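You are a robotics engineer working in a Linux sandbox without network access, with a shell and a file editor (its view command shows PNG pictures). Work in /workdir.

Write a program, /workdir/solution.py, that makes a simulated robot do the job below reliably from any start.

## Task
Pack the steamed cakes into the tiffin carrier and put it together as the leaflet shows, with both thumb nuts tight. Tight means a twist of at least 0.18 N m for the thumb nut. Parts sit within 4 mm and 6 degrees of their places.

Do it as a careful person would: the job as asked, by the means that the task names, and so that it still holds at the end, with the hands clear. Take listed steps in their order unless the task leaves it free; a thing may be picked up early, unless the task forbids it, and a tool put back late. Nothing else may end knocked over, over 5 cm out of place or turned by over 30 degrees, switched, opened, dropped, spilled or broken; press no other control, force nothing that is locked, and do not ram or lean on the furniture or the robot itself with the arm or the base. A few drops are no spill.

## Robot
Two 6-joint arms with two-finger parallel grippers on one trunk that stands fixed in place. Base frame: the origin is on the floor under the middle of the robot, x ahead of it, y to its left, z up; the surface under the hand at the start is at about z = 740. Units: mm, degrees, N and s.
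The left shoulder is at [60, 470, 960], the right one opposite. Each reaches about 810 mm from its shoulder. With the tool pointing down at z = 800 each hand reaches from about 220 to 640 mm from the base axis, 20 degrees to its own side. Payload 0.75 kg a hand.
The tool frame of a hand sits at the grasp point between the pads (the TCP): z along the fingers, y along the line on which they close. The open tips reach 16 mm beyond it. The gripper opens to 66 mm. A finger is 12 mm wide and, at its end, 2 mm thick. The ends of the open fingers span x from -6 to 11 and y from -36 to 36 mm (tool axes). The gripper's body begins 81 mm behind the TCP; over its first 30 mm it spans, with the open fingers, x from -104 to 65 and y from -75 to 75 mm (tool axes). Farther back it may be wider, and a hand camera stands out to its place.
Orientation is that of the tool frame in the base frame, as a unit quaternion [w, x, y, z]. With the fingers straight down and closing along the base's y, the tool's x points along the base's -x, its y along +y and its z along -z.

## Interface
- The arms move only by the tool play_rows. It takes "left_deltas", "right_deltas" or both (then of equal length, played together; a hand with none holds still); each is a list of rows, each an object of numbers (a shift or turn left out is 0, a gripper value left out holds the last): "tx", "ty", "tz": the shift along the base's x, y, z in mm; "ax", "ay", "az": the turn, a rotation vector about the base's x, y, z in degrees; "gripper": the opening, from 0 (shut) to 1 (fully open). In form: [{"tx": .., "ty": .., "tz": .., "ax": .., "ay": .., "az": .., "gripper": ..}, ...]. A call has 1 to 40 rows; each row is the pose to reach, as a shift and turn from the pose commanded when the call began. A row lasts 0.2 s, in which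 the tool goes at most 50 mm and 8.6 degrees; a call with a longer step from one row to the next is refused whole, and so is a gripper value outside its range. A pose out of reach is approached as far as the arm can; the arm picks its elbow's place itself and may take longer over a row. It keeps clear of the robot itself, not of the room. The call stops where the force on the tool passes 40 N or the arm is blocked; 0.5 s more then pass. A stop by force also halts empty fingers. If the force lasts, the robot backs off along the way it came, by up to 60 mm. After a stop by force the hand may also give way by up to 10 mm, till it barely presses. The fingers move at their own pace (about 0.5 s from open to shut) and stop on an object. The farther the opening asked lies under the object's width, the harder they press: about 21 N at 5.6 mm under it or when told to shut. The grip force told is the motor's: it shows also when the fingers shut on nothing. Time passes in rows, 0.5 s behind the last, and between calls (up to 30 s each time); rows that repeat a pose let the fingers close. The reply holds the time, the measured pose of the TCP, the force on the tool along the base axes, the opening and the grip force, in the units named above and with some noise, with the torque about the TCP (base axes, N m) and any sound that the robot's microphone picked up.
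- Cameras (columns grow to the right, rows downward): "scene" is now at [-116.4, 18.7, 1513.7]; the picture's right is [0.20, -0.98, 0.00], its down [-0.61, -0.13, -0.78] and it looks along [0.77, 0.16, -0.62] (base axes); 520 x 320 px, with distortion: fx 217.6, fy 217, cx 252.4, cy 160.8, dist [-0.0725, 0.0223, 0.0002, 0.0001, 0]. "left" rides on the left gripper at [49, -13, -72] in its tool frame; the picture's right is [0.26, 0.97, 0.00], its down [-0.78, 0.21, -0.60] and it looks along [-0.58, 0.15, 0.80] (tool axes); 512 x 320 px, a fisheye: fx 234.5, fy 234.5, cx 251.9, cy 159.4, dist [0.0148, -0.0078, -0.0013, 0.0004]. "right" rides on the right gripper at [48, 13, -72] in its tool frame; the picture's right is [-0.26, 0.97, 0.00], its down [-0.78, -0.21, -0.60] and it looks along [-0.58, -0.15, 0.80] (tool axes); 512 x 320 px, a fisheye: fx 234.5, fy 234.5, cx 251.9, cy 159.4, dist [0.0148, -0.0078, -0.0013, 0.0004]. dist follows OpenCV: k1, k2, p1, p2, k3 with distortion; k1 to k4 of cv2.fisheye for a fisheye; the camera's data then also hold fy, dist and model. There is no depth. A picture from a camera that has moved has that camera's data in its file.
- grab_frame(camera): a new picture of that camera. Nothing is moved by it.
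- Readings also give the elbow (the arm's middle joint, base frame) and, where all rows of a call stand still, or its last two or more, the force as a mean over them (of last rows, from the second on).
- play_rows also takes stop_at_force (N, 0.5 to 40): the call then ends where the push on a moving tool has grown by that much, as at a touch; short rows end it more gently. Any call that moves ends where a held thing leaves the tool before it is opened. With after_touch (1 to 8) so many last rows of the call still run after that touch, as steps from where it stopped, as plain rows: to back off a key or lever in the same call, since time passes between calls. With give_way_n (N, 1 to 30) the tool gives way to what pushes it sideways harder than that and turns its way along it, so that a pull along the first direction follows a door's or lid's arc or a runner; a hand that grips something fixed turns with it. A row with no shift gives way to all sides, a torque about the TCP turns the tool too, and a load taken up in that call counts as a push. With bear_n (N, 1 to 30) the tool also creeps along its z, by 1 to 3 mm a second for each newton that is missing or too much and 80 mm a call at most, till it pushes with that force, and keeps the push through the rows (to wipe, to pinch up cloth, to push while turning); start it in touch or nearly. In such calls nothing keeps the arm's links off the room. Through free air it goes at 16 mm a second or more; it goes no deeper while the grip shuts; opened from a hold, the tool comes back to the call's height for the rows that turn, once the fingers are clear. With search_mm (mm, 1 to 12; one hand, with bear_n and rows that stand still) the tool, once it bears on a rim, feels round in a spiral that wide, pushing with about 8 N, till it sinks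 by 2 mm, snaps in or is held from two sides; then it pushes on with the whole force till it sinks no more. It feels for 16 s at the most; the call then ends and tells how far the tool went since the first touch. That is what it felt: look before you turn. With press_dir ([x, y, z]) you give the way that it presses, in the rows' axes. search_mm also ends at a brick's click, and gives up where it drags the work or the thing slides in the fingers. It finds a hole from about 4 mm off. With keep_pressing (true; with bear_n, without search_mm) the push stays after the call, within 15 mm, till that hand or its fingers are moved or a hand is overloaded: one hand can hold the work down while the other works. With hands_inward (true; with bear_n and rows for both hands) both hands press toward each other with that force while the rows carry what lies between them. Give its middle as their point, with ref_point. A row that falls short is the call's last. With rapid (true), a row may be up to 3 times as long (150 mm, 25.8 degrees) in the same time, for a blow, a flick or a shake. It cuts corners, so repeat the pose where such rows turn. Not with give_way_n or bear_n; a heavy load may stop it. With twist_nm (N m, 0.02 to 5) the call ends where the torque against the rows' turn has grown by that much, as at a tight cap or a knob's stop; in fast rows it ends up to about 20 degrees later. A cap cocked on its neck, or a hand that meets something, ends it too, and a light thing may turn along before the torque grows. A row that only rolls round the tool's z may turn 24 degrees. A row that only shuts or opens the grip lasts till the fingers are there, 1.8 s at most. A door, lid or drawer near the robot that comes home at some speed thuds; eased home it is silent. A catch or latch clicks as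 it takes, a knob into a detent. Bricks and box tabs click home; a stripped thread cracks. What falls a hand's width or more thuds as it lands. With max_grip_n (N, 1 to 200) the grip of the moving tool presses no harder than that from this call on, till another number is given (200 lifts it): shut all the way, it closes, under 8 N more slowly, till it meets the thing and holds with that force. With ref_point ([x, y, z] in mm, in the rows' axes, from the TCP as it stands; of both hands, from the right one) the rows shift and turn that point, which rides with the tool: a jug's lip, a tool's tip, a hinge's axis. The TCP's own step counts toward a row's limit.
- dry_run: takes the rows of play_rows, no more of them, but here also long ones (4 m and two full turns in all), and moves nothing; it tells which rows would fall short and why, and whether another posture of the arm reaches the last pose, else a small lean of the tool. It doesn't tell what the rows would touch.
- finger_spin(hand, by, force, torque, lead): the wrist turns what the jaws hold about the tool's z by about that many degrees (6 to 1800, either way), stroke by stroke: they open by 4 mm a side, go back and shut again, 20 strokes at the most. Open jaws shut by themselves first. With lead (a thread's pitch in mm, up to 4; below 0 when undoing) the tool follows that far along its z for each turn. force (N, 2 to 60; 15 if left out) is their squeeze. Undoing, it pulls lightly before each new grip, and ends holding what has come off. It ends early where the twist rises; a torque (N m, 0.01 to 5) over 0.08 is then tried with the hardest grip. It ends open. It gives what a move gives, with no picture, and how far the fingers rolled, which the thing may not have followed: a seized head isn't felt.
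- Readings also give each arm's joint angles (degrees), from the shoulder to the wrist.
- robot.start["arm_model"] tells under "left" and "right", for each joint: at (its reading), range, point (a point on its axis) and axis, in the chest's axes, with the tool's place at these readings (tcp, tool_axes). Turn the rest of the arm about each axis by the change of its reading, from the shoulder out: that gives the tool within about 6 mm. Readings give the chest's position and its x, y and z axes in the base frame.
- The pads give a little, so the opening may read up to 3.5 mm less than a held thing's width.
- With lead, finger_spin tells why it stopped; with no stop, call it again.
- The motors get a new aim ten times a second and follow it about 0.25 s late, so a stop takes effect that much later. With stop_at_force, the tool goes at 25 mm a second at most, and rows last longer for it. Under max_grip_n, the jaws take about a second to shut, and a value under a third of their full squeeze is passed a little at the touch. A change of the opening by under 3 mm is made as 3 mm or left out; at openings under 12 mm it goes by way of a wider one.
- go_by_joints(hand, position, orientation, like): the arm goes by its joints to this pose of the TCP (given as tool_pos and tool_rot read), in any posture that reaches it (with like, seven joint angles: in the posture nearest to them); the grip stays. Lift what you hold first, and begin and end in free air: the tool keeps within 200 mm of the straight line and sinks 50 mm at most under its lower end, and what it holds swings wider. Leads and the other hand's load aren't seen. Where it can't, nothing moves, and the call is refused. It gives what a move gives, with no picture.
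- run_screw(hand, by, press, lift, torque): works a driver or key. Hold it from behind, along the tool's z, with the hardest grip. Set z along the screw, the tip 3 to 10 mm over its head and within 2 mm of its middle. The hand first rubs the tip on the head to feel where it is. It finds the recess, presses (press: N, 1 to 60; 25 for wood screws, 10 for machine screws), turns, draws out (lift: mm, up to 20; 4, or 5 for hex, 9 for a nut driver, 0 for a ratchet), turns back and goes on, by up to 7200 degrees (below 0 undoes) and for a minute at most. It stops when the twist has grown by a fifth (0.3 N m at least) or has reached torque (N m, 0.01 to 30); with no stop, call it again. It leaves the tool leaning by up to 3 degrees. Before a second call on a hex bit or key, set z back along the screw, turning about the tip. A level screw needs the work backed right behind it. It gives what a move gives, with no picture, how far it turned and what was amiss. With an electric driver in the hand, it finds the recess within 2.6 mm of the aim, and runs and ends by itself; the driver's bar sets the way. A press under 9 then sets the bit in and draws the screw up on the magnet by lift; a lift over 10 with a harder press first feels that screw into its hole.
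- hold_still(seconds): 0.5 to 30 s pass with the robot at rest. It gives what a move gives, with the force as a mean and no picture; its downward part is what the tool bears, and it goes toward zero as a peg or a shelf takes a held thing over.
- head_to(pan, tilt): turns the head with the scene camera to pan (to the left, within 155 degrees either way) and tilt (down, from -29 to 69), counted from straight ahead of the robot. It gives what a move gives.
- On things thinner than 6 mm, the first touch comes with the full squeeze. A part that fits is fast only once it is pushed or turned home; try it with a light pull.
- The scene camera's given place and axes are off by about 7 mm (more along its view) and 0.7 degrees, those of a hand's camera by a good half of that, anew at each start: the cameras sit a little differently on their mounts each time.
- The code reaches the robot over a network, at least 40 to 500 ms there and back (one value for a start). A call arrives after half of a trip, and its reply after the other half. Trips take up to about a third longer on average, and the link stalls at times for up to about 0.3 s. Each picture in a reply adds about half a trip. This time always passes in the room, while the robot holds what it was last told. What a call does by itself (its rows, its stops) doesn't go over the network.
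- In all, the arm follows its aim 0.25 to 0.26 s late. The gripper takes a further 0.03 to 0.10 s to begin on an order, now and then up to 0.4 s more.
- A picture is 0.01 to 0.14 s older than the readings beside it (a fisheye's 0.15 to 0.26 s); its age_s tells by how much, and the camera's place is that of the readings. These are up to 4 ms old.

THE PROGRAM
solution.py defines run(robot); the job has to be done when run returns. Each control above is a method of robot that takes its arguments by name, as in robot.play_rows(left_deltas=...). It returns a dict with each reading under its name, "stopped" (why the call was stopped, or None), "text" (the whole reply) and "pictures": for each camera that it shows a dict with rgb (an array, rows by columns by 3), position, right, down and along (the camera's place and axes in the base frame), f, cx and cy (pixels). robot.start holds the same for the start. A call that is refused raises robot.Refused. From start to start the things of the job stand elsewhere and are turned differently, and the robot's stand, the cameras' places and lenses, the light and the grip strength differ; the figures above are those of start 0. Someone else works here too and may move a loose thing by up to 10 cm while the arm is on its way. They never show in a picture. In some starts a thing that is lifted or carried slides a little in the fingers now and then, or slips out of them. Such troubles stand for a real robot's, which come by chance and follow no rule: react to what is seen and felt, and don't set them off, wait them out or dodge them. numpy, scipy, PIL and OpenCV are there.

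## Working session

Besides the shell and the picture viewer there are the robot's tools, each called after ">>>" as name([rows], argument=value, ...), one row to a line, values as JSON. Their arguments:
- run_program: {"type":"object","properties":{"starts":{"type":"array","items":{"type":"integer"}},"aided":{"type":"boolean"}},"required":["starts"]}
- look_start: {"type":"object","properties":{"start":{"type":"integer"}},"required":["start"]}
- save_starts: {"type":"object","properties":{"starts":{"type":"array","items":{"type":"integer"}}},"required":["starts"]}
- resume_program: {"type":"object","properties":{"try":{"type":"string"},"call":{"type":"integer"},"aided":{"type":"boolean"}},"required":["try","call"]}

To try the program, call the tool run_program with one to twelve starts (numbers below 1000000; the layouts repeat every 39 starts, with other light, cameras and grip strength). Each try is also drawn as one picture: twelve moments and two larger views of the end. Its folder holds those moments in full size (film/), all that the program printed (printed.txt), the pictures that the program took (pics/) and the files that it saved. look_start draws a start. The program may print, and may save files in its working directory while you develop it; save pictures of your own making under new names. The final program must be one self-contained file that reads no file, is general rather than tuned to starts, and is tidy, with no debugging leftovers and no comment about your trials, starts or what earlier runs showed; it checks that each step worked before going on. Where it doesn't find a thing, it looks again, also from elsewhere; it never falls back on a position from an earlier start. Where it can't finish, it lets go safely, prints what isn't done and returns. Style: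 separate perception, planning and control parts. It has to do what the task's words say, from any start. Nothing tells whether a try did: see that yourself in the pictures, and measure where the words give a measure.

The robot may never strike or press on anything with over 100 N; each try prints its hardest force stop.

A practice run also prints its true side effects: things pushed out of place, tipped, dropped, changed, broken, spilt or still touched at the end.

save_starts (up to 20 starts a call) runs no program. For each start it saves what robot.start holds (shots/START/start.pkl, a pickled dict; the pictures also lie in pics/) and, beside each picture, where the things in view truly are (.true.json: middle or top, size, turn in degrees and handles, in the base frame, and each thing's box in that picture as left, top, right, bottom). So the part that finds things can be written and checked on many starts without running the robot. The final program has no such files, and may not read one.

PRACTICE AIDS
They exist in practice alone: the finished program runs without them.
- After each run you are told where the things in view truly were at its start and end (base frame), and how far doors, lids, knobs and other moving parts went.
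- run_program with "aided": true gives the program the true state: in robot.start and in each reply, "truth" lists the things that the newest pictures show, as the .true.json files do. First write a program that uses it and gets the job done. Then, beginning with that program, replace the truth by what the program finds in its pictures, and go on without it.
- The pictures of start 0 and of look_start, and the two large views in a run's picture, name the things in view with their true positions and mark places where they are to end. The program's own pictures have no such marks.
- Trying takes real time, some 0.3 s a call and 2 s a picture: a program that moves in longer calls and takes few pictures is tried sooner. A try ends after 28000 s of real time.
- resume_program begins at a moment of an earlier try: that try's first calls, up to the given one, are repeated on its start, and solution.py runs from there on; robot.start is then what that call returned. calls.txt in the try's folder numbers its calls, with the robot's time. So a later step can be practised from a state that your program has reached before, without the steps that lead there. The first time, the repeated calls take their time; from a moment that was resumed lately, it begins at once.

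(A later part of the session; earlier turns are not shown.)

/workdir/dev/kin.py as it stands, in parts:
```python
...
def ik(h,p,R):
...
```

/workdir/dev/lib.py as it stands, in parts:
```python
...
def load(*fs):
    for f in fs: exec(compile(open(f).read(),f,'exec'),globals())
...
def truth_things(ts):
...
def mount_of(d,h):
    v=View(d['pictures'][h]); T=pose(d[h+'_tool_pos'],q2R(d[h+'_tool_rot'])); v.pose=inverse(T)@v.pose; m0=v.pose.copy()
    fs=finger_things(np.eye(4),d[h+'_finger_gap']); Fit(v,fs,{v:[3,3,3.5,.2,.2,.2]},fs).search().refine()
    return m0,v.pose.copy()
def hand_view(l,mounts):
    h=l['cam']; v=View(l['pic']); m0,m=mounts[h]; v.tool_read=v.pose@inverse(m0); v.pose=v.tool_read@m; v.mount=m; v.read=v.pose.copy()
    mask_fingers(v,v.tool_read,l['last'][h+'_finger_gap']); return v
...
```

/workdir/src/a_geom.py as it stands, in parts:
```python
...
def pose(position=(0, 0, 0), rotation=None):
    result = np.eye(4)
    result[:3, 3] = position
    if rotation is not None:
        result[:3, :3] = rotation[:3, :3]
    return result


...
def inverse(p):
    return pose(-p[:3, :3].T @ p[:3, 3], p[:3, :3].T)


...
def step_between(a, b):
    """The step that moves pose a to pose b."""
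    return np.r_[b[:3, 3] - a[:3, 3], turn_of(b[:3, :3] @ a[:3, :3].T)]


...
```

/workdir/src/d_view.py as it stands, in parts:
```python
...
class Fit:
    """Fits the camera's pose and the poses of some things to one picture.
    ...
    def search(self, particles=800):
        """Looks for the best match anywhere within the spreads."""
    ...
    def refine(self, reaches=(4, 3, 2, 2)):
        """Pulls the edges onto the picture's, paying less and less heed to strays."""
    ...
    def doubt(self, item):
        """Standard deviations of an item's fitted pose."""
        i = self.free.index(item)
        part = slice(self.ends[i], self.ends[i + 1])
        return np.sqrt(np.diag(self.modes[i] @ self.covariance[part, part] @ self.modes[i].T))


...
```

View /workdir/v/a.png

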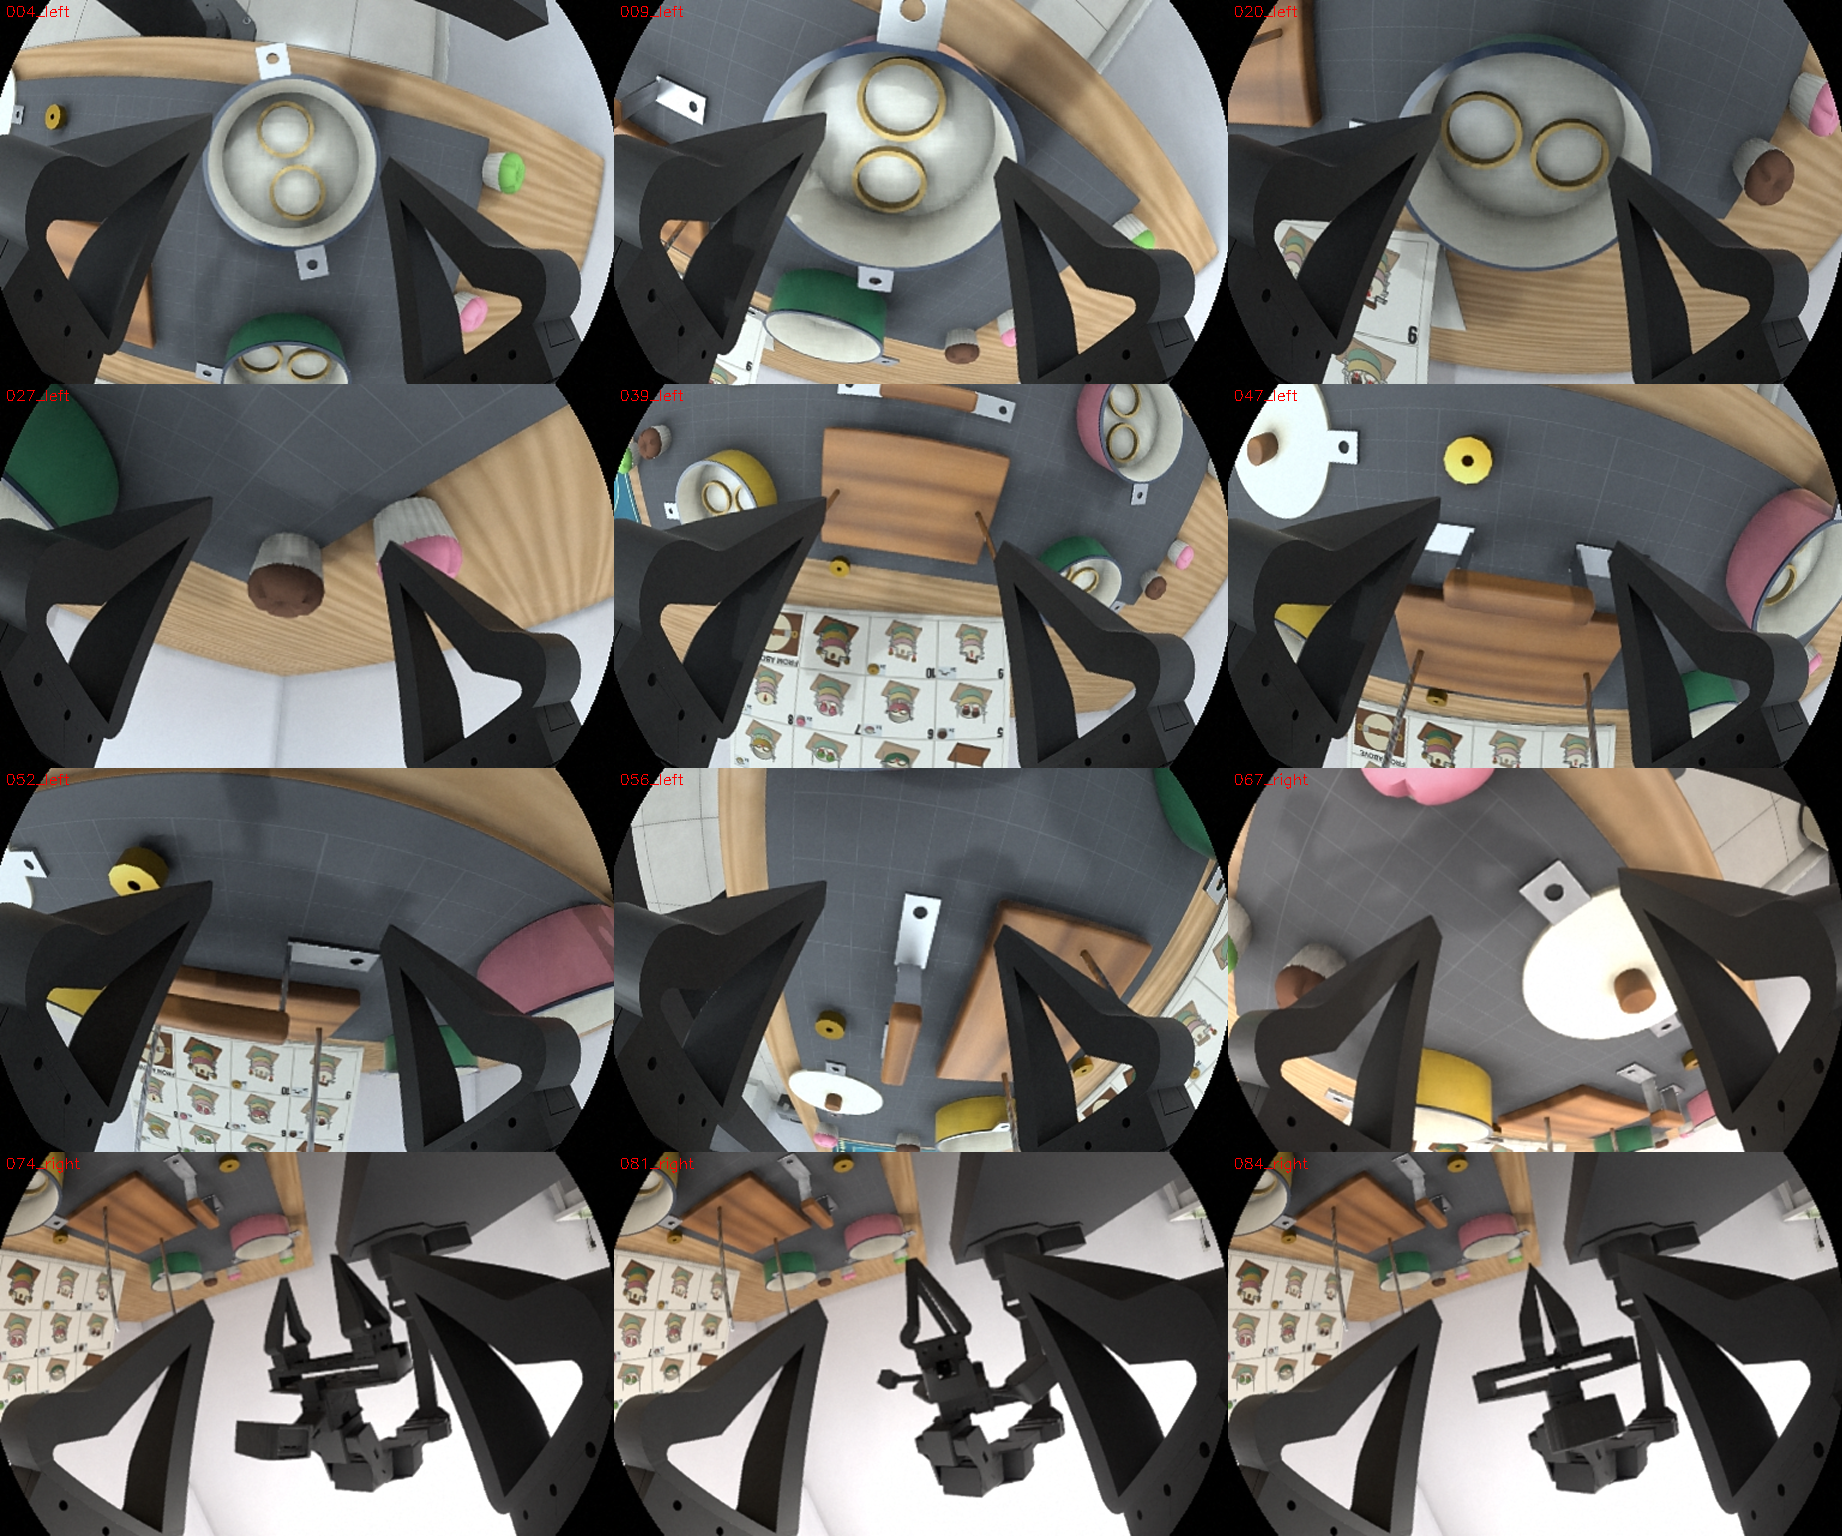

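```bash
cd /workdir; cat runs/006_start15/printed.txt | head -60; head -20 runs/006_start15/calls.txt; cat runs/005_start15/printed.txt | head -70
```

```text
gbj [ 0.08  0.43  0.97 -0.23 -0.19  0.35] [397.7, 251.3, 992.8]
hold [ 0.08  0.53  0.77 -0.13 -0.19  0.25] [398.0, 250.8, 992.9]
  0.4 [ 0.11  0.8  -0.62  0.26  0.08  0.36] [-0.   0.   0.   0.1  0.  -0.1] [-8.2, 4.4, -2.2]
  0.8 [0.51 1.53 0.25 0.63 0.95 0.49] [-0.  -0.   0.  -0.1 -0.  -0. ] [-2.1, 2.3, 0.0]
  1.2 [1.03 1.48 0.15 0.85 0.79 0.88] [ 0.   0.  -0.1  0.   0.1  0.1] [-4.9, 3.6, -1.7]
  1.6 [1.37 1.87 0.28 1.48 0.97 1.21] [ 0. -0. -0. -0.  0.  0.] [-6.5, 4.2, -2.2]
  2.0 [1.81 2.43 1.07 1.69 1.89 1.86] [-0.  -0.   0.  -0.   0.  -0.1] [-7.1, 5.0, -2.9]
  2.4 [2.07 2.76 1.31 2.21 2.04 2.13] [ 0.  -0.   0.1  0.1 -0.  -0.1] [-6.5, 4.6, -2.5]
  2.8 [2.56 3.29 1.93 2.53 2.75 2.69] [ 0.   0.  -0.   0.   0.1 -0. ] [-7.6, 5.6, -2.2]
  3.2 [2.85 3.68 2.32 3.13 3.08 3.02] [ 0.  -0.1  0.1  0.   0.  -0.1] [-8.6, 5.5, -1.6]
  2.8 [2.83 3.64 2.33 2.9  3.   3.  ] [ 0.  -0.  -0.   0.1  0.  -0.1] [-5.2, 2.8, -1.2]
  2.4 [2.65 3.61 2.26 2.46 2.38 2.75] [ 0.   0.  -0.1  0.   0.  -0. ] [3.4, -2.5, 2.0]
  2.0 [2.31 3.48 1.62 1.97 1.78 2.31] [-0.   0.  -0.  -0.   0.  -0.2] [6.1, -4.4, 0.9]
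  1.6 [2.01 3.38 1.62 1.51 1.73 2.02] [-0.   0.  -0.   0.1  0.1 -0.1] [7.5, -6.1, 0.4]
  1.2 [1.53 2.85 1.06 1.27 1.18 1.49] [-0.1 -0.   0.   0.1 -0.1 -0.1] [8.6, -6.4, 2.0]
  0.8 [1.2  2.59 0.72 0.9  0.89 1.13] [-0.   0.   0.1  0.1  0.  -0.1] [7.8, -5.2, 0.7]
  0.4 [0.69 2.45 0.66 0.47 0.82 0.51] [-0.  -0.   0.  -0.   0.1  0. ] [8.2, -5.4, 1.2]
  0.0 [0.27 1.79 0.05 0.07 0.15 0.17] [ 0.   0.  -0.1 -0.   0.1 -0. ] [7.9, -5.2, 1.4]
 -0.4 [ 0.02  1.32 -0.37 -0.38 -0.23 -0.1 ] [-0.   0.1 -0.1  0.   0.1 -0. ] [7.8, -4.6, 0.6]
 -0.8 [-0.37  1.23 -0.46 -0.69 -0.31 -0.49] [ 0.1 -0.1  0.1 -0.  -0.1  0. ] [8.4, -4.7, 1.2]
 -1.2 [-0.71  0.51 -1.33 -1.27 -1.08 -0.98] [-0.   0.  -0.1  0.   0.1 -0.1] [8.6, -6.4, 1.1]
 -1.6 [-1.26  0.06 -1.78 -1.7  -1.39 -1.31] [-0.1 -0.   0.1  0.1  0.  -0. ] [7.5, -4.4, 0.5]
 -2.0 [-1.87 -0.52 -2.3  -1.69 -2.01 -1.83] [ 0.   0.1 -0.  -0.   0.  -0.1] [8.1, -5.7, 1.3]
 -2.4 [-1.98 -0.97 -2.78 -2.35 -2.72 -2.07] [-0.   0.  -0.   0.   0.1  0. ] [7.9, -4.6, 1.4]
 -2.8 [-2.51 -1.3  -3.17 -2.57 -2.96 -2.61] [-0.   0.   0.   0.   0.1 -0. ] [7.4, -5.4, 0.9]
 -3.2 [-3.06 -1.63 -3.57 -3.09 -3.3  -3.15] [ 0.   0.1 -0.   0.1  0.   0. ] [7.5, -4.0, 1.8]
 -2.8 [-3.11 -1.68 -3.61 -2.7  -2.98 -3.2 ] [ 0.1  0.  -0.  -0.   0.1  0. ] [0.6, 1.0, -2.2]
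 -2.4 [-2.58 -1.72 -3.64 -2.73 -2.79 -2.67] [-0.   0.  -0.1  0.   0.1 -0.1] [-2.0, 2.1, -2.1]
 -2.0 [-2.3  -1.52 -2.85 -2.15 -1.98 -2.23] [-0.  -0.1  0.   0.  -0.  -0.1] [-7.3, 4.6, -3.3]
 -1.6 [-1.81 -1.44 -2.8  -1.9  -2.   -1.86] [-0.   0.1 -0.   0.1  0.1 -0.1] [-6.6, 5.2, -2.1]
 -1.2 [-1.65 -0.97 -2.25 -1.34 -1.42 -1.69] [ 0.  -0.   0.   0.1  0.  -0.1] [-6.4, 3.7, -2.1]
 -0.8 [-1.17 -0.49 -1.94 -0.95 -0.87 -1.19] [-0.   0.  -0.1  0.   0.1 -0.1] [-7.5, 5.7, -3.2]
 -0.4 [-0.68 -0.14 -1.49 -0.62 -0.69 -0.69] [ 0.1 -0.  -0.  -0.   0.1 -0.1] [-6.6, 4.5, -2.7]
 -0.0 [-0.49  0.09 -1.33 -0.1  -0.37 -0.49] [-0.   0.  -0.1  0.1  0.1 -0.1] [-7.3, 4.6, -2.0]
hold [-0.37  0.28 -1.01  0.02 -0.3  -0.47]
left [ 480.  330. 1150.] q [ 35. -12. 108. -61.  47.  74.] e [ 2.2  0.2 -9.7] dq [-0.3  1.   0.2  0.6  0.2 -0.5]  gap 66.0
left [ 480.  330. 1150.] q [ 35. -12. 108. -61.  47.  74.] e [ 2.1  0.2 -9.8] dq [-0.3  1.   0.2  0.6  0.1 -0.5]  gap 66.0
left [ 480.  330. 1150.] q [ 35. -12. 108. -61.  47.  74.] e [  1.    0.3 -10.2] dq [-0.1  0.9  0.3  0.5  0.6 -0.4]  gap 50.0
left [ 480.  330. 1150.] q [ 35. -12. 108. -61.  47.  74.] e [  1.3  -1.  -10. ] dq [-0.1  0.9  0.3  0.5  0.2 -0.4]  gap 33.0
left [ 480.  330. 1150.] q [ 35. -12. 108. -61.  47.  74.] e [  0.9  -0.1 -10.1] dq [-0.1  0.9  0.3  0.4  0.5 -0.4]  gap 17.0
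left [ 480.  330. 1150.] q [ 35. -12. 108. -61.  47.  74.] e [ 1.  -0.6 -9.9] dq [-0.1  0.9  0.4  0.4  0.3 -0.3]  gap 0.0
right [ 480. -330. 1150.] q [ 35. -12. 108. -61.  47.  74.] e [ 2.   4.7 -3. ] dq [ 0.   0.6 -0.4  1.  -0.6 -1.5]  gap 66.0
right [ 480. -330. 1150.] q [ 35. -12. 108. -61.  47.  74.] e [ 1.9  4.5 -3.1] dq [ 0.   0.5 -0.2  0.8 -0.8 -1.4]  gap 66.0
right [ 480. -330. 1150.] q [ 35. -12. 108. -61.  47.  74.] e [ 1.7  4.4 -2.9] dq [-0.1  0.4 -0.2  0.8 -0.9 -1.4]  gap 50.0
right [ 480. -330. 1150.] q [ 35. -12. 108. -61.  47.  74.] e [ 1.6  4.6 -3.2] dq [-0.1  0.4 -0.   0.8 -1.  -1.4]  gap 33.0
right [ 480. -330. 1150.] q [ 35. -12. 108. -61.  47.  74.] e [ 0.9  4.  -4.3] dq [-0.1  0.4 -0.   1.2 -0.7 -1.4]  gap 16.0
right [ 480. -330. 1150.] q [ 35. -12. 108. -61.  47.  74.] e [ 0.7  4.  -4.4] dq [-0.1  0.3 -0.   1.3 -0.8 -1.6]  gap 0.0
1 1.2 s go_by_joints
2 6.8 s hold_still
3 7.8 s play_rows
4 8.9 s play_rows
5 9.0 s grab_frame
6 10.0 s play_rows
7 11.1 s play_rows
8 11.2 s grab_frame
9 12.3 s play_rows
10 13.3 s play_rows
11 13.4 s grab_frame
12 14.5 s play_rows
13 15.5 s play_rows
14 15.6 s grab_frame
15 16.7 s play_rows
16 17.7 s play_rows
17 17.8 s grab_frame
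18 18.9 s play_rows
19 19.9 s play_rows
20 20.0 s grab_frame
left [ 330.  400. 1000.] q [ 12.  -1. 105.   4.  95.  11.] e [ 2.4 -3.1  4.3] dq [-0.1 -0.  -0.9  0.9  0.3  0.1]  gap 66.0
left [346. 402. 900.] q [ 10.  16. 107.   5.  87.   8.] e [-0.1 -1.4  5.7] dq [-0.2 -1.1  0.1  0.6  0.2  0. ]  gap 66.0
left [346. 402. 830.] q [ 10.  24. 110.   5.  76.   7.] e [-0.1 -1.5  5.6] dq [-0.2 -1.2  0.4  0.8  0.   0.2]  gap 66.0
left [320. 402. 825.] q [ 15.   3. 137.  -0.  40.  35.] e [-1.6  0.   3.4] dq [-0.6 -0.9  0.3  1.3  0.5 -1.7]  gap 66.0
left [346. 402. 830.] q [ 13.   6. 131.  -0.  42. -57.] e [-5.8 -0.4  4.8] dq [-0.5 -0.7 -0.2  1.7  2.6 -1.7]  gap 66.0
left [415. 427. 830.] q [ 12.  18. 113. -11.  54. -52.] e [-5.2 -0.9  4.7] dq [-0.3 -0.7 -0.1  1.6  1.9 -1.7]  gap 66.0
left [470. 426. 850.] q [  6.  21. 103.  -0.  56.   6.] e [-5.7 -1.8  1.3] dq [-0.1 -0.7  1.   1.2  0.2 -1.5]  gap 66.0
left [470. 426. 800.] q [  7.  21. 118.  -4.  26.  10.] e [-0.9  2.   3.2] dq [-0.7 -0.6  0.2  2.1  0.4 -2.3]  gap 66.0
left [545. 426. 830.] q [ 5. 35. 83. -0. 62.  5.] e [-5.5 -3.4 -0.9] dq [ 0.1 -0.7  1.5  1.  -0.5 -0.4]  gap 66.0
left [545. 500. 825.] q [-4. 36. 83. -0. 61. -4.] e [-2.2 -0.6  1.4] dq [-0.4 -0.6  0.8  1.2 -0.3 -0.7]  gap 66.0
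left [530. 592. 820.] q [-15.  36.  84.  -0.  60. -15.] e [-4.4 -1.3  0.2] dq [-0.4 -0.5  1.   1.4  0.  -0.8]  gap 66.0
left [490. 560. 800.] q [ -8.  23. 118. -31.  18.  50.] e [-4.2  1.7 -4.2] dq [-0.7  0.2  0.5  2.2 -0.7 -3. ]  gap 66.0
left [400. 560. 850.] q [-15.  12. 118.  -0.  50. -15.] e [-5.8 -4.7 -3.2] dq [-0.2  0.1  0.7  1.5  0.6 -1.2]  gap 66.0
left [318. 621. 810.] q [-27.  15. 125.  -6.  50. -23.] e [ 0.2 -3.5  5.8] dq [-0.3 -1.1  0.1  1.8  0.9 -1.4]  gap 66.0
left [400. 400. 980.] q [ 12.  -0. 106.  -0.  74.  12.] e [-3.8  3.   0.2] dq [-0.9 -0.5  0.6  1.1  0.4 -1.3]  gap 66.0
left [500. 260. 965.] q [26. 27. 70. -0. 83. 26.] e [-2.4  1.5 -0.1] dq [-0.3 -0.3  0.5  0.8  0.2 -0.6]  gap 66.0
left [470. 260. 950.] q [ 37.   6. 114. -43.  34.  68.] e [ 0.7  2.  -4.9] dq [-0.6  0.4  0.1  1.1 -0.6 -1.4]  gap 66.0
left [440. 185. 970.] q [37. 24. 73. -0. 82. 37.] e [-2.2  1.4 -1.7] dq [-0.1 -0.6  1.2  0.1 -0.7  0.1]  gap 66.0
left [ 480.  185. 1020.] q [ 32.  42.  33.   6. 113.  34.] e [-1.6 -0.9 -1. ] dq [ 0.1 -0.3  0.7  0.4 -0.2  0.7]  gap 66.0
left [ 330.  185. 1000.] q [47.  7. 92. -0. 80. 47.] e [ 2.5 -0.7 -3.1] dq [-0.2  0.9 -0.4  0.2  0.1 -0.2]  gap 66.0
left [330. 185. 900.] q [43. 18. 98.  7. 72. 40.] e [-1.5 -1.4  3.3] dq [ 0.4 -0.8  0.4 -0.1 -0.4  0.4]  gap 66.0
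left [340. 185. 830.] q [ 46.  21. 107.  -0.  51.  46.] e [ 0.4 -0.7  4.5] dq [-0.2 -0.8  0.2  0.6 -0.2 -0.5]  gap 66.0
left [325. 147. 785.] q [ 51.  30. 104.  -0.  47.  51.] e [-4.7  4.4  2.9] dq [ 0.1 -1.2  1.8  0.2 -0.5 -0. ]  gap 66.0
left [325. 220. 790.] q [ 54.  18. 130. -52.  26. 101.] e [-1.1  2.1 -0.1] dq [-0.1 -0.2  0.5 -0.7 -0.1  0.6]  gap 66.0
left [330. 260. 850.] q [ 38.  11. 120.  -0.  50.  38.] e [-7.4  1.8 -2.3] dq [ 0.4 -0.2  1.   0.4  0.1  0.1]  gap 66.0
left [387. 290. 830.] q [ 29.  18. 114.  -0.  49. -61.] e [-5.9  0.4  2.2] dq [-0.3 -0.2 -0.2  1.6  2.2 -1.2]  gap 66.0
left [330. 260. 900.] q [ 38.   5. 116.  -0.  59.  38.] e [-0.2  1.6 -1.1] dq [-0.4 -0.   0.3  0.4 -0.1 -0.8]  gap 66.0
left [300. 100. 950.] q [57. 18. 86. -0. 75. 57.] e [0.  5.5 1.3] dq [-0.3 -0.9  1.2 -0.1 -0.3 -0.6]  gap 66.0
right [ 323. -115.  950.] q [50. 23. 80.  8. 84. 49.] e [-0.9 -0.2  6. ] dq [ 0.2 -0.9  0.2 -0.2 -0.1 -0. ]  gap 66.0
left [ 300.  200. 1000.] q [ 48.   1. 100.  -0.  79.  48.] e [-1.3 -1.  -0.7] dq [ 0.3 -0.   0.2 -0.1 -0.1  0.2]  gap 66.0
right [323. -15. 840.] q [57. 46. 61.  9. 78. 55.] e [-2.  -5.8 -0.1] dq [-0.1 -1.1  2.2 -0.  -0.7 -0.2]  gap 66.0
right [323. -90. 800.] q [ 55.  30. 101.   1.  40.  -6.] e [-4.3 -5.1 -6. ] dq [-0.3  0.3  0.8  1.6  0.3 -1.6]  gap 66.0
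right [323. -90. 900.] q [55. 19. 96.  1. 55. -6.] e [ -5.9  -5.7 -11.4] dq [-0.3  0.8  1.   1.4  0.4 -1.8]  gap 66.0
right [280. -70. 990.] q [ 47.   1. 119.  69.  36. -93.] e [-1.8  0.8 -2.7] dq [-0.3  0.9 -0.7 -1.   1.9  1. ]  gap 66.0
left [280. 110. 950.] q [59. 15. 92. -0. 74. 59.] e [-1.4  4.7  1. ] dq [-0.1 -0.9  1.  -0.1 -0.1 -0.4]  gap 66.0
left [280. 110. 950.] q [59. 15. 92. -0. 74. 14.] e [-3.4  2.   0.4] dq [-0.1 -0.6  0.8  0.8 -0.1 -0.4]  gap 66.0
left [280. 110. 950.] q [ 59.  15.  92.  -0.  74. -31.] e [-3.2  1.2  0.3] dq [-0.3  0.2 -0.3  1.1  1.3 -0.4]  gap 66.0
left [280. 110. 950.] q [ 59.  15.  92.  -0.  74. -76.] e [-3.6  1.8  0.5] dq [-0.3  0.6 -1.   1.1  2.4 -0.2]  gap 66.0
left [280. 110. 950.] q [  59.   15.   92.   -0.   74. -121.] e [0.2 2.9 0.8] dq [-0.3  1.1 -1.8  0.1  3.2  0.5]  gap 66.0
left [280. 110. 950.] q [ 59.  15.  92.  -0.  74. -31.] e [-1.5 -1.3 -2.6] dq [-0.4  1.1 -1.1  1.4  1.5 -1.6]  gap 0.0
```

```bash
cd /workdir; sed -i 's/b=np.median(v.raw\[(mat==MATERIAL\[.board.\])&ok\],0); boards.append(b)/b=np.median(v.raw[(mat==MATERIAL["board"])\&ok],0)\n    if np.isnan(b).any(): return\n    boards.append(b)/' dev/learncol.py; python dev/learncol.py 2>/dev/null | tail -32
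cat > dev/t2.py <<'E'
import sys; sys.path.insert(0,'dev')
from lib import *
from kin import *
st=pickle.load(open('shots/15/start.pkl','rb')); mounts={h:mount_of(st,h) for h in('left','right')}
d=pickle.load(open('runs/006_start15/log.pkl','rb'))
for l in d['log']:
    if l['name']!='sweep': continue
    v=hand_view(l,mounts); th=[t for t in truth_things(l['truth']) if not t.tilted]
    f=Fit(v,th,{v:[7,7,7,3,3,3.5]},[t for t in th if t.kind!='table']).search().refine((5,4,3,2,2,2))
    T=v.pose@inverse(v.mount); qr=ik('left',v.tool_read[:3,3],v.tool_read[:3,:3]); qt=ik('left',T[:3,3],T[:3,:3])
    print(np.round(qr,1),np.round(step_between(v.tool_read,T),2),np.round(qt-qr,2),np.round(f.doubt(v),2))
E
python dev/t2.py
```

```text
10 left [ 1.9  5.1  0.7  3.1 -1.  -4.7] wrist [-2.4 -5.9  0.2] 0.88
10 right [ 5.2  3.1 -0.7 -3.4 -2.8 -1.8] wrist [-4.3 15.  -1.4] 0.82
11 left [-1.8 -1.4  1.  -0.7 -1.2 -0.7] wrist [-6.   1.2  1. ] 0.86
11 right [ 2.6  2.1 -0.  -2.9 -2.6  1.4] wrist [-6.7 12.1 -0.6] 0.87
[-1.2  0.1  0.7 -0.7 -0.1  0.2 -1.6  2.7  0.4] [3.2 5.1 1.5 1.9 2.2 2.5 7.9 6.4 1.4] [ 8.  16.4  4.9  5.1  6.1  8.2 24.1 16.6  4.1]
board [[ 68.  70.  71.]
 [106. 104. 104.]
 [141. 135. 135.]]
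board        n=101 [80. 80. 81.] lum [0.99 1.   1.   1.01] chroma sd [0.3 0.2 0.3]
table        n=101 [156. 129.  99.] lum [0.88 0.95 1.07 1.14] chroma sd [4.6 1.7 5.7]
wood         n= 80 [143. 101.  68.] lum [0.81 0.9  1.12 1.37] chroma sd [3.  1.2 4.9]
wood side    n= 77 [56. 38. 26.] lum [0.68 0.83 1.16 1.33] chroma sd [1.3 0.7 2. ]
knob         n= 88 [134.  96.  67.] lum [0.84 0.93 1.09 1.25] chroma sd [3.  1.3 4.5]
knob side    n= 84 [100.  69.  44.] lum [0.75 0.92 1.09 1.17] chroma sd [1.9 1.2 2.8]
steel        n= 98 [169. 169. 167.] lum [0.75 0.8  1.15 1.31] chroma sd [3.8 1.2 3.8]
rod          n= 55 [89. 71. 57.] lum [0.86 0.92 1.13 1.38] chroma sd [5.5 2.1 6.4]
thread       n= 41 [171. 173. 169.] lum [0.83 0.9  1.1  1.19] chroma sd [2.9 0.8 3.1]
hole         n= 63 [61. 60. 56.] lum [0.35 0.81 1.26 1.92] chroma sd [5.1 2.  5.5]
rim          n= 34 [85. 86. 93.] lum [0.69 0.88 1.21 1.96] chroma sd [3.7 1.5 4.2]
enamel       n= 97 [150. 146. 131.] lum [0.81 0.92 1.1  1.32] chroma sd [1.5 0.6 1.5]
cover        n= 86 [192. 193. 189.] lum [0.83 0.9  1.16 1.23] chroma sd [6.7 1.5 6.9]
ring         n=  7 [150. 126.  80.] lum [0.88 0.9  1.02 1.09] chroma sd [1.1 0.9 1.5]
ring side    n= 10 [76. 65. 38.] lum [0.86 0.86 1.27 1.46] chroma sd [1.7 1.1 3.2]
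brass        n= 83 [165. 131.  48.] lum [0.8  0.85 1.35 1.51] chroma sd [ 9.9  6.5 18.1]
brass side   n= 46 [48. 35.  9.] lum [0.69 0.88 1.17 1.47] chroma sd [1.5 1.5 3.1]
cup          n= 91 [106. 102.  93.] lum [0.81 0.89 1.08 1.19] chroma sd [0.9 0.8 0.8]
green pan    n= 60 [33. 66. 47.] lum [0.72 0.87 1.13 1.34] chroma sd [6.3 2.9 0.9]
yellow pan   n= 67 [112.  92.  38.] lum [0.77 0.89 1.12 1.25] chroma sd [1.2 1.  3.8]
pink pan     n= 64 [116.  74.  77.] lum [0.8  0.91 1.12 1.27] chroma sd [1.9 2.8 1.9]
green cake   n= 76 [122. 168.  87.] lum [0.83 0.95 1.04 1.09] chroma sd [1.6 2.2 2.3]
brown cake   n= 61 [94. 66. 51.] lum [0.79 0.92 1.07 1.12] chroma sd [0.5 0.4 0.6]
pink cake    n= 64 [183. 139. 153.] lum [0.89 0.94 1.06 1.16] chroma sd [10.3  6.8  6.3]
[29.8 19.9 77.6  7.9 97.8 29.8] [-1.5  -1.37 -0.9  -1.88 -0.82 -5.24] [ 0.32 -0.74  1.13 -0.11 -1.34 -5.31] [0.43 0.27 0.16 0.04 0.07 0.02]
[30.7 20.2 77.6  8.7 97.9 30.6] [-1.34 -2.1  -0.83 -1.97 -0.88 -5.18] [ 0.39 -0.66  0.98 -0.09 -1.33 -5.22] [0.42 0.26 0.15 0.04 0.07 0.02]
[31.4 21.1 76.6  9.5 98.9 31.4] [-1.59 -2.06 -1.03 -2.12 -0.88 -5.12] [ 0.38 -0.71  1.1  -0.07 -1.42 -5.23] [0.42 0.27 0.16 0.04 0.07 0.02]
[ 32.1  22.   75.6  10.4 100.   32.3] [-1.61 -2.06 -0.96 -2.24 -0.89 -5.07] [ 0.39 -0.73  1.1  -0.08 -1.42 -5.24] [0.41 0.27 0.16 0.04 0.07 0.02]
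[32.  22.  75.5  9.7 99.3 32. ] [-1.67 -1.93 -0.95 -2.14 -0.88 -5.1 ] [ 0.38 -0.75  1.14 -0.1  -1.43 -5.23] [0.41 0.27 0.15 0.04 0.07 0.02]
[31.3 21.8 76.2  8.8 98.7 31.3] [-1.49 -1.69 -0.72 -2.09 -0.83 -5.14] [ 0.34 -0.75  1.11 -0.08 -1.38 -5.27] [0.4  0.26 0.15 0.04 0.07 0.02]
[30.5 20.9 77.2  8.2 97.8 30.3] [-1.26 -1.73 -0.81 -1.98 -0.81 -5.18] [ 0.33 -0.68  1.02 -0.08 -1.33 -5.28] [0.41 0.25 0.15 0.04 0.07 0.02]
[29.5 20.2 77.7  7.2 97.1 29.4] [-1.89 -2.36 -1.15 -1.95 -0.52 -5.2 ] [ 0.34 -0.57  0.98  0.15 -1.17 -5.23] [0.42 0.26 0.15 0.04 0.07 0.02]
[28.9 19.6 78.4  6.6 96.5 28.8] [-1.42 -1.71 -0.58 -1.77 -0.78 -5.22] [ 0.33 -0.72  1.05 -0.06 -1.29 -5.21] [0.42 0.25 0.16 0.04 0.07 0.03]
[28.  18.4 79.7  5.6 95.5 28. ] [-1.2  -1.87 -0.63 -1.69 -0.76 -5.28] [ 0.33 -0.66  0.97 -0.04 -1.27 -5.23] [0.44 0.25 0.17 0.04 0.08 0.03]
[27.3 17.5 80.6  4.9 94.3 27.2] [-1.4  -1.59 -0.58 -1.52 -0.8  -5.35] [ 0.33 -0.74  1.08 -0.07 -1.31 -5.25] [0.45 0.26 0.17 0.04 0.08 0.03]
[26.2 16.8 81.4  4.1 93.6 26.1] [-1.74 -2.52 -0.42 -1.69 -0.66 -5.32] [ 0.33 -0.73  1.03  0.21 -1.27 -5.24] [0.47 0.28 0.18 0.05 0.08 0.03]
[26.7 16.7 81.4  4.6 94.2 26.6] [-1.14 -1.42 -0.51 -1.49 -0.77 -5.33] [ 0.3  -0.7   1.   -0.08 -1.25 -5.25] [0.46 0.27 0.18 0.05 0.08 0.03]
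[27.5 17.  80.7  5.5 94.9 27.4] [-0.88 -1.27 -0.36 -1.51 -0.9  -5.34] [ 0.3  -0.71  0.96 -0.17 -1.26 -5.28] [0.47 0.27 0.17 0.04 0.08 0.03]
[28.1 17.9 79.7  6.3 96.1 28.1] [-1.35 -1.65 -0.6  -1.71 -0.82 -5.25] [ 0.32 -0.71  1.03 -0.06 -1.28 -5.23] [0.45 0.25 0.16 0.04 0.08 0.03]
[28.8 18.5 79.2  7.2 96.6 28.8] [-0.88 -1.43 -0.65 -1.82 -0.85 -5.24] [ 0.26 -0.66  0.95 -0.06 -1.27 -5.32] [0.44 0.27 0.16 0.04 0.08 0.03]
```

```bash
cd /workdir; cat > dev/t3.py <<'E'
import sys; sys.path.insert(0,'dev')
from lib import *
from kin import *
np.set_printoptions(linewidth=200,suppress=True)
for h,last,Tr,T in pickle.load(open('dev/poses005.pkl','rb')):
    qr=ik(h,Tr[:3,3],Tr[:3,:3]); qt=ik(h,T[:3,3],T[:3,:3])
    print(h[0],np.round(qr,0),np.round(qt-qr,2),np.round(step_between(Tr,T),1))
E
cp dev/colours_new.json dev/colours.json; python dev/ba.py | tail -12; python dev/t3.py
```

```text
23 right [  3.9 -11.9   0.5  -2.4   3.1   1. ] 0.76 [565.0, 424.0, 774.0]
0 0.4782165573998862
1 0.34430997533143737
2 0.30563386879310595
3 0.2942478054850718
4 0.2812092053700366
5 0.267125352469869
6 0.2575307556647572
7 0.24281603546678995
8 0.2288803066019093
{'span': 76.1, 'lug_end': 87.0, 'lug_w': 11.0, 'hole': 4.2, 'lug_top': 49.9, 'lug_t': 0.0, 'R': 63.4, 'Rw': 63.5, 'Rb': 61.2, 'Rin': 59.5, 'H': 50.0, 'rim_h': 0.1, 'rim_in': -0.1, 'floor': 4.5, 'seat': 27.1, 'ring_in': 19.9, 'ring_out': 23.7, 'ring_top': 11.3, 'base_h': 15.0, 'base_x': 94.0, 'base_y': 66.4, 'rod_r': 2.8, 'thr_z': 171.2, 'thr_r': 2.7, 'tip_z': 186.0, 'tip_r': 2.0, 'rod_top': 187.0, 'cov_R': 63.4, 'cov_h': 4.0, 'knob_r': 10.4, 'knob_top': 22.0, 'cov_lug': 3.9, 'foot_in': 34.7, 'foot_t': 3.9, 'grip_l': 38.0, 'grip_w': 8.3, 'grip_lo': 43.9, 'grip_hi': 57.9, 'up_w': 7.8, 'nut_r': 12.9, 'nut_h': 15.0, 'nut_bore': 3.0, 'nut_lo':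 4.1, 'cup_r0': 17.3, 'cup_r1': 21.0, 'cup_h': 22.9, 'd1r': 21.6, 'd1z': 25.1, 'd2r': 20.4, 'd2z': 32.5, 'd3r': 16.9, 'd3z': 36.7, 'd4z': 38.0}
[('frame', [0.1, 0.0, -0.0]), ('green pan', [0.3, 0.3, -0.1]), ('green cake', [0.3, -0.1, 0.0]), ('yellow pan', [0.0, -0.2, 0.1]), ('brown cake', [0.2, 0.2, 0.0]), ('brown cake', [0.0, -0.4, 0.0]), ('pink pan', [0.1, 0.3, -0.2]), ('pink cake', [0.3, -0.3, 0.0]), ('cover', [0.0, -0.2, -0.1]), ('handle', [-0.0, -0.0, -0.0]), ('nut', [0.3, -0.3, -0.0]), ('nut', [-0.0, 0.4, -0.0]), ('board', [-0.1, 0.0, -0.0]), ('table', [0.0, 0.0, 0.0]), ('green pan', [-0.0, 0.2, -0.0])]
l [ 12.  -1. 104.   5.  96.  11.] [ 0.08 -0.63  0.68 -0.01 -0.94 -5.49] [-0.5 -0.3 -0.7 -1.9 -1.  -5.2]
l [ 10.  14. 107.   5.  88.   9.] [ 0.03 -0.61  0.81  0.02 -1.09 -5.52] [-0.8 -0.1 -1.  -2.8 -1.  -4.8]
l [ 10.  22. 110.   6.  76.   8.] [ 0.14 -0.44  0.67  0.   -0.96 -5.43] [-0.7 -0.5 -0.8 -2.7 -0.8 -4.8]
l [ 14.   2. 137.   1.  40.  33.] [ 0.24 -0.68  0.78 -0.09 -1.1  -5.27] [-0.6 -0.7  0.6 -0.1 -1.1 -5.6]
l [ 13.   6. 131.   2.  45. -59.] [ 0.25 -0.69  0.83 -0.3  -1.07 -5.12] [-0.9 -0.3  0.5 -0.1 -1.  -5.6]
l [ 11.  18. 113.  -9.  56. -54.] [ 0.21 -0.6   0.82 -0.24 -1.   -5.24] [-0.9 -0.7  0.4 -0.5  0.  -5.6]
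l [  6.  20. 118.  -2.  27.   8.] [ 0.18 -0.6   0.94 -0.58 -1.36 -4.91] [-0.7 -0.5  1.4  1.5 -1.1 -5.4]
l [ 5. 35. 84.  1. 62.  5.] [ 0.16 -0.63  1.06 -0.24 -1.34 -5.28] [-0.3 -0.6  0.5  0.1 -1.  -5.5]
l [-4. 35. 84.  1. 61. -4.] [-0.01 -0.67  1.08 -0.03 -1.33 -5.69] [-0.4  0.2  0.7  0.2 -1.  -5.7]
l [-15.  35.  84.   1.  61. -15.] [-0.1  -0.97  1.65  0.14 -1.97 -5.79] [-1.   0.2  0.7  0.3 -1.4 -5.6]
l [ -8.  23. 119. -29.  18.  47.] [-0.23 -0.79  0.79  2.22 -0.93 -7.83] [-1.4 -2.   2.6  1.3  0.4 -5.4]
l [-28.  14. 125.  -4.  51. -24.] [-0.09 -0.89  1.26 -0.26 -1.53 -5.32] [-2.  -0.   0.1 -0.2 -1.1 -5.4]
l [25. 27. 70.  1. 84. 25.] [ 0.25 -0.7   0.93 -0.08 -1.13 -5.36] [-0.8 -1.7  1.1 -0.3 -0.9 -5.6]
l [ 36.   6. 114. -42.  33.  66.] [ 0.44 -0.57  0.65 -0.33 -0.68 -5.1 ] [-3.1 -3.1  1.4  3.  -0.4 -4.9]
l [37. 24. 74.  0. 82. 37.] [ 0.28 -0.71  0.98 -0.09 -1.21 -5.28] [-1.2 -1.6  0.8 -0.5 -0.8 -5.6]
l [ 32.  42.  34.   6. 113.  35.] [ 0.2  -1.08  1.83 -0.04 -1.65 -5.46] [-0.6 -1.8  0.3 -1.4 -0.8 -5.4]
l [43. 17. 99.  7. 71. 41.] [ 0.26 -0.57  0.75 -0.01 -1.11 -5.4 ] [-1.1 -1.2  0.2 -1.4 -0.8 -5.5]
l [ 45.  21. 107.   1.  51.  45.] [ 0.27 -0.54  0.73  0.04 -1.09 -5.45] [-1.4 -1.4  0.8 -0.6 -0.7 -5.7]
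l [ 51.  28. 106.   0.  46.  51.] [ 0.32 -0.61  0.51  0.32 -0.43 -5.51] [-2.6 -1.7  2.4 -0.6 -0.2 -5.6]
l [ 54.  18. 131. -53.  26. 101.] [-0.19 -0.89  1.05  0.75 -1.72 -7.08] [-4.4 -0.4  0.9  1.3  0.7 -6.3]
l [ 28.  18. 113.   2.  51. -63.] [ 0.36 -0.57  0.67 -0.36 -0.88 -4.94] [-0.9 -1.   1.  -0.3 -0.9 -5.5]
r [50. 22. 80.  7. 84. 49.] [-1.95  1.65 -3.15  1.8   6.02 -3.9 ] [ 2.8 -9.9  5.9 -1.3  4.4  2.4]
r [57. 45. 63.  8. 78. 55.] [-1.87  1.33 -3.17  1.88  6.26 -3.75] [  4.1 -11.5   6.5  -1.6   4.3   2.2]
r [ 55.  30. 102.   3.  40.  -8.] [-2.03  0.46 -1.76  1.94  5.44 -3.95] [  4.  -12.2   2.1  -2.4   3.3   0.9]
```

```bash
cd /workdir; python - <<'E'
import cv2,numpy as np
def crop(n,x,y,w=110,h=70,s=5):
    im=cv2.imread(f'runs/005_start15/pics/{n}.png')[y:y+h,x:x+w]; return cv2.resize(im,None,fx=s,fy=s,interpolation=cv2.INTER_CUBIC)
ims=[crop('009_left',170,200),crop('009_left',110,220),crop('009_left',120,250),crop('052_left',220,120),crop('052_left',60,50),crop('052_left',390,100),crop('067_right',230,60),crop('047_left',20,20),crop('047_left',400,90)]
cv2.imwrite('v/a.png',np.vstack([np.hstack(ims[i:i+3]) for i in (0,3,6)]))
E
```

```text
(no output)
```

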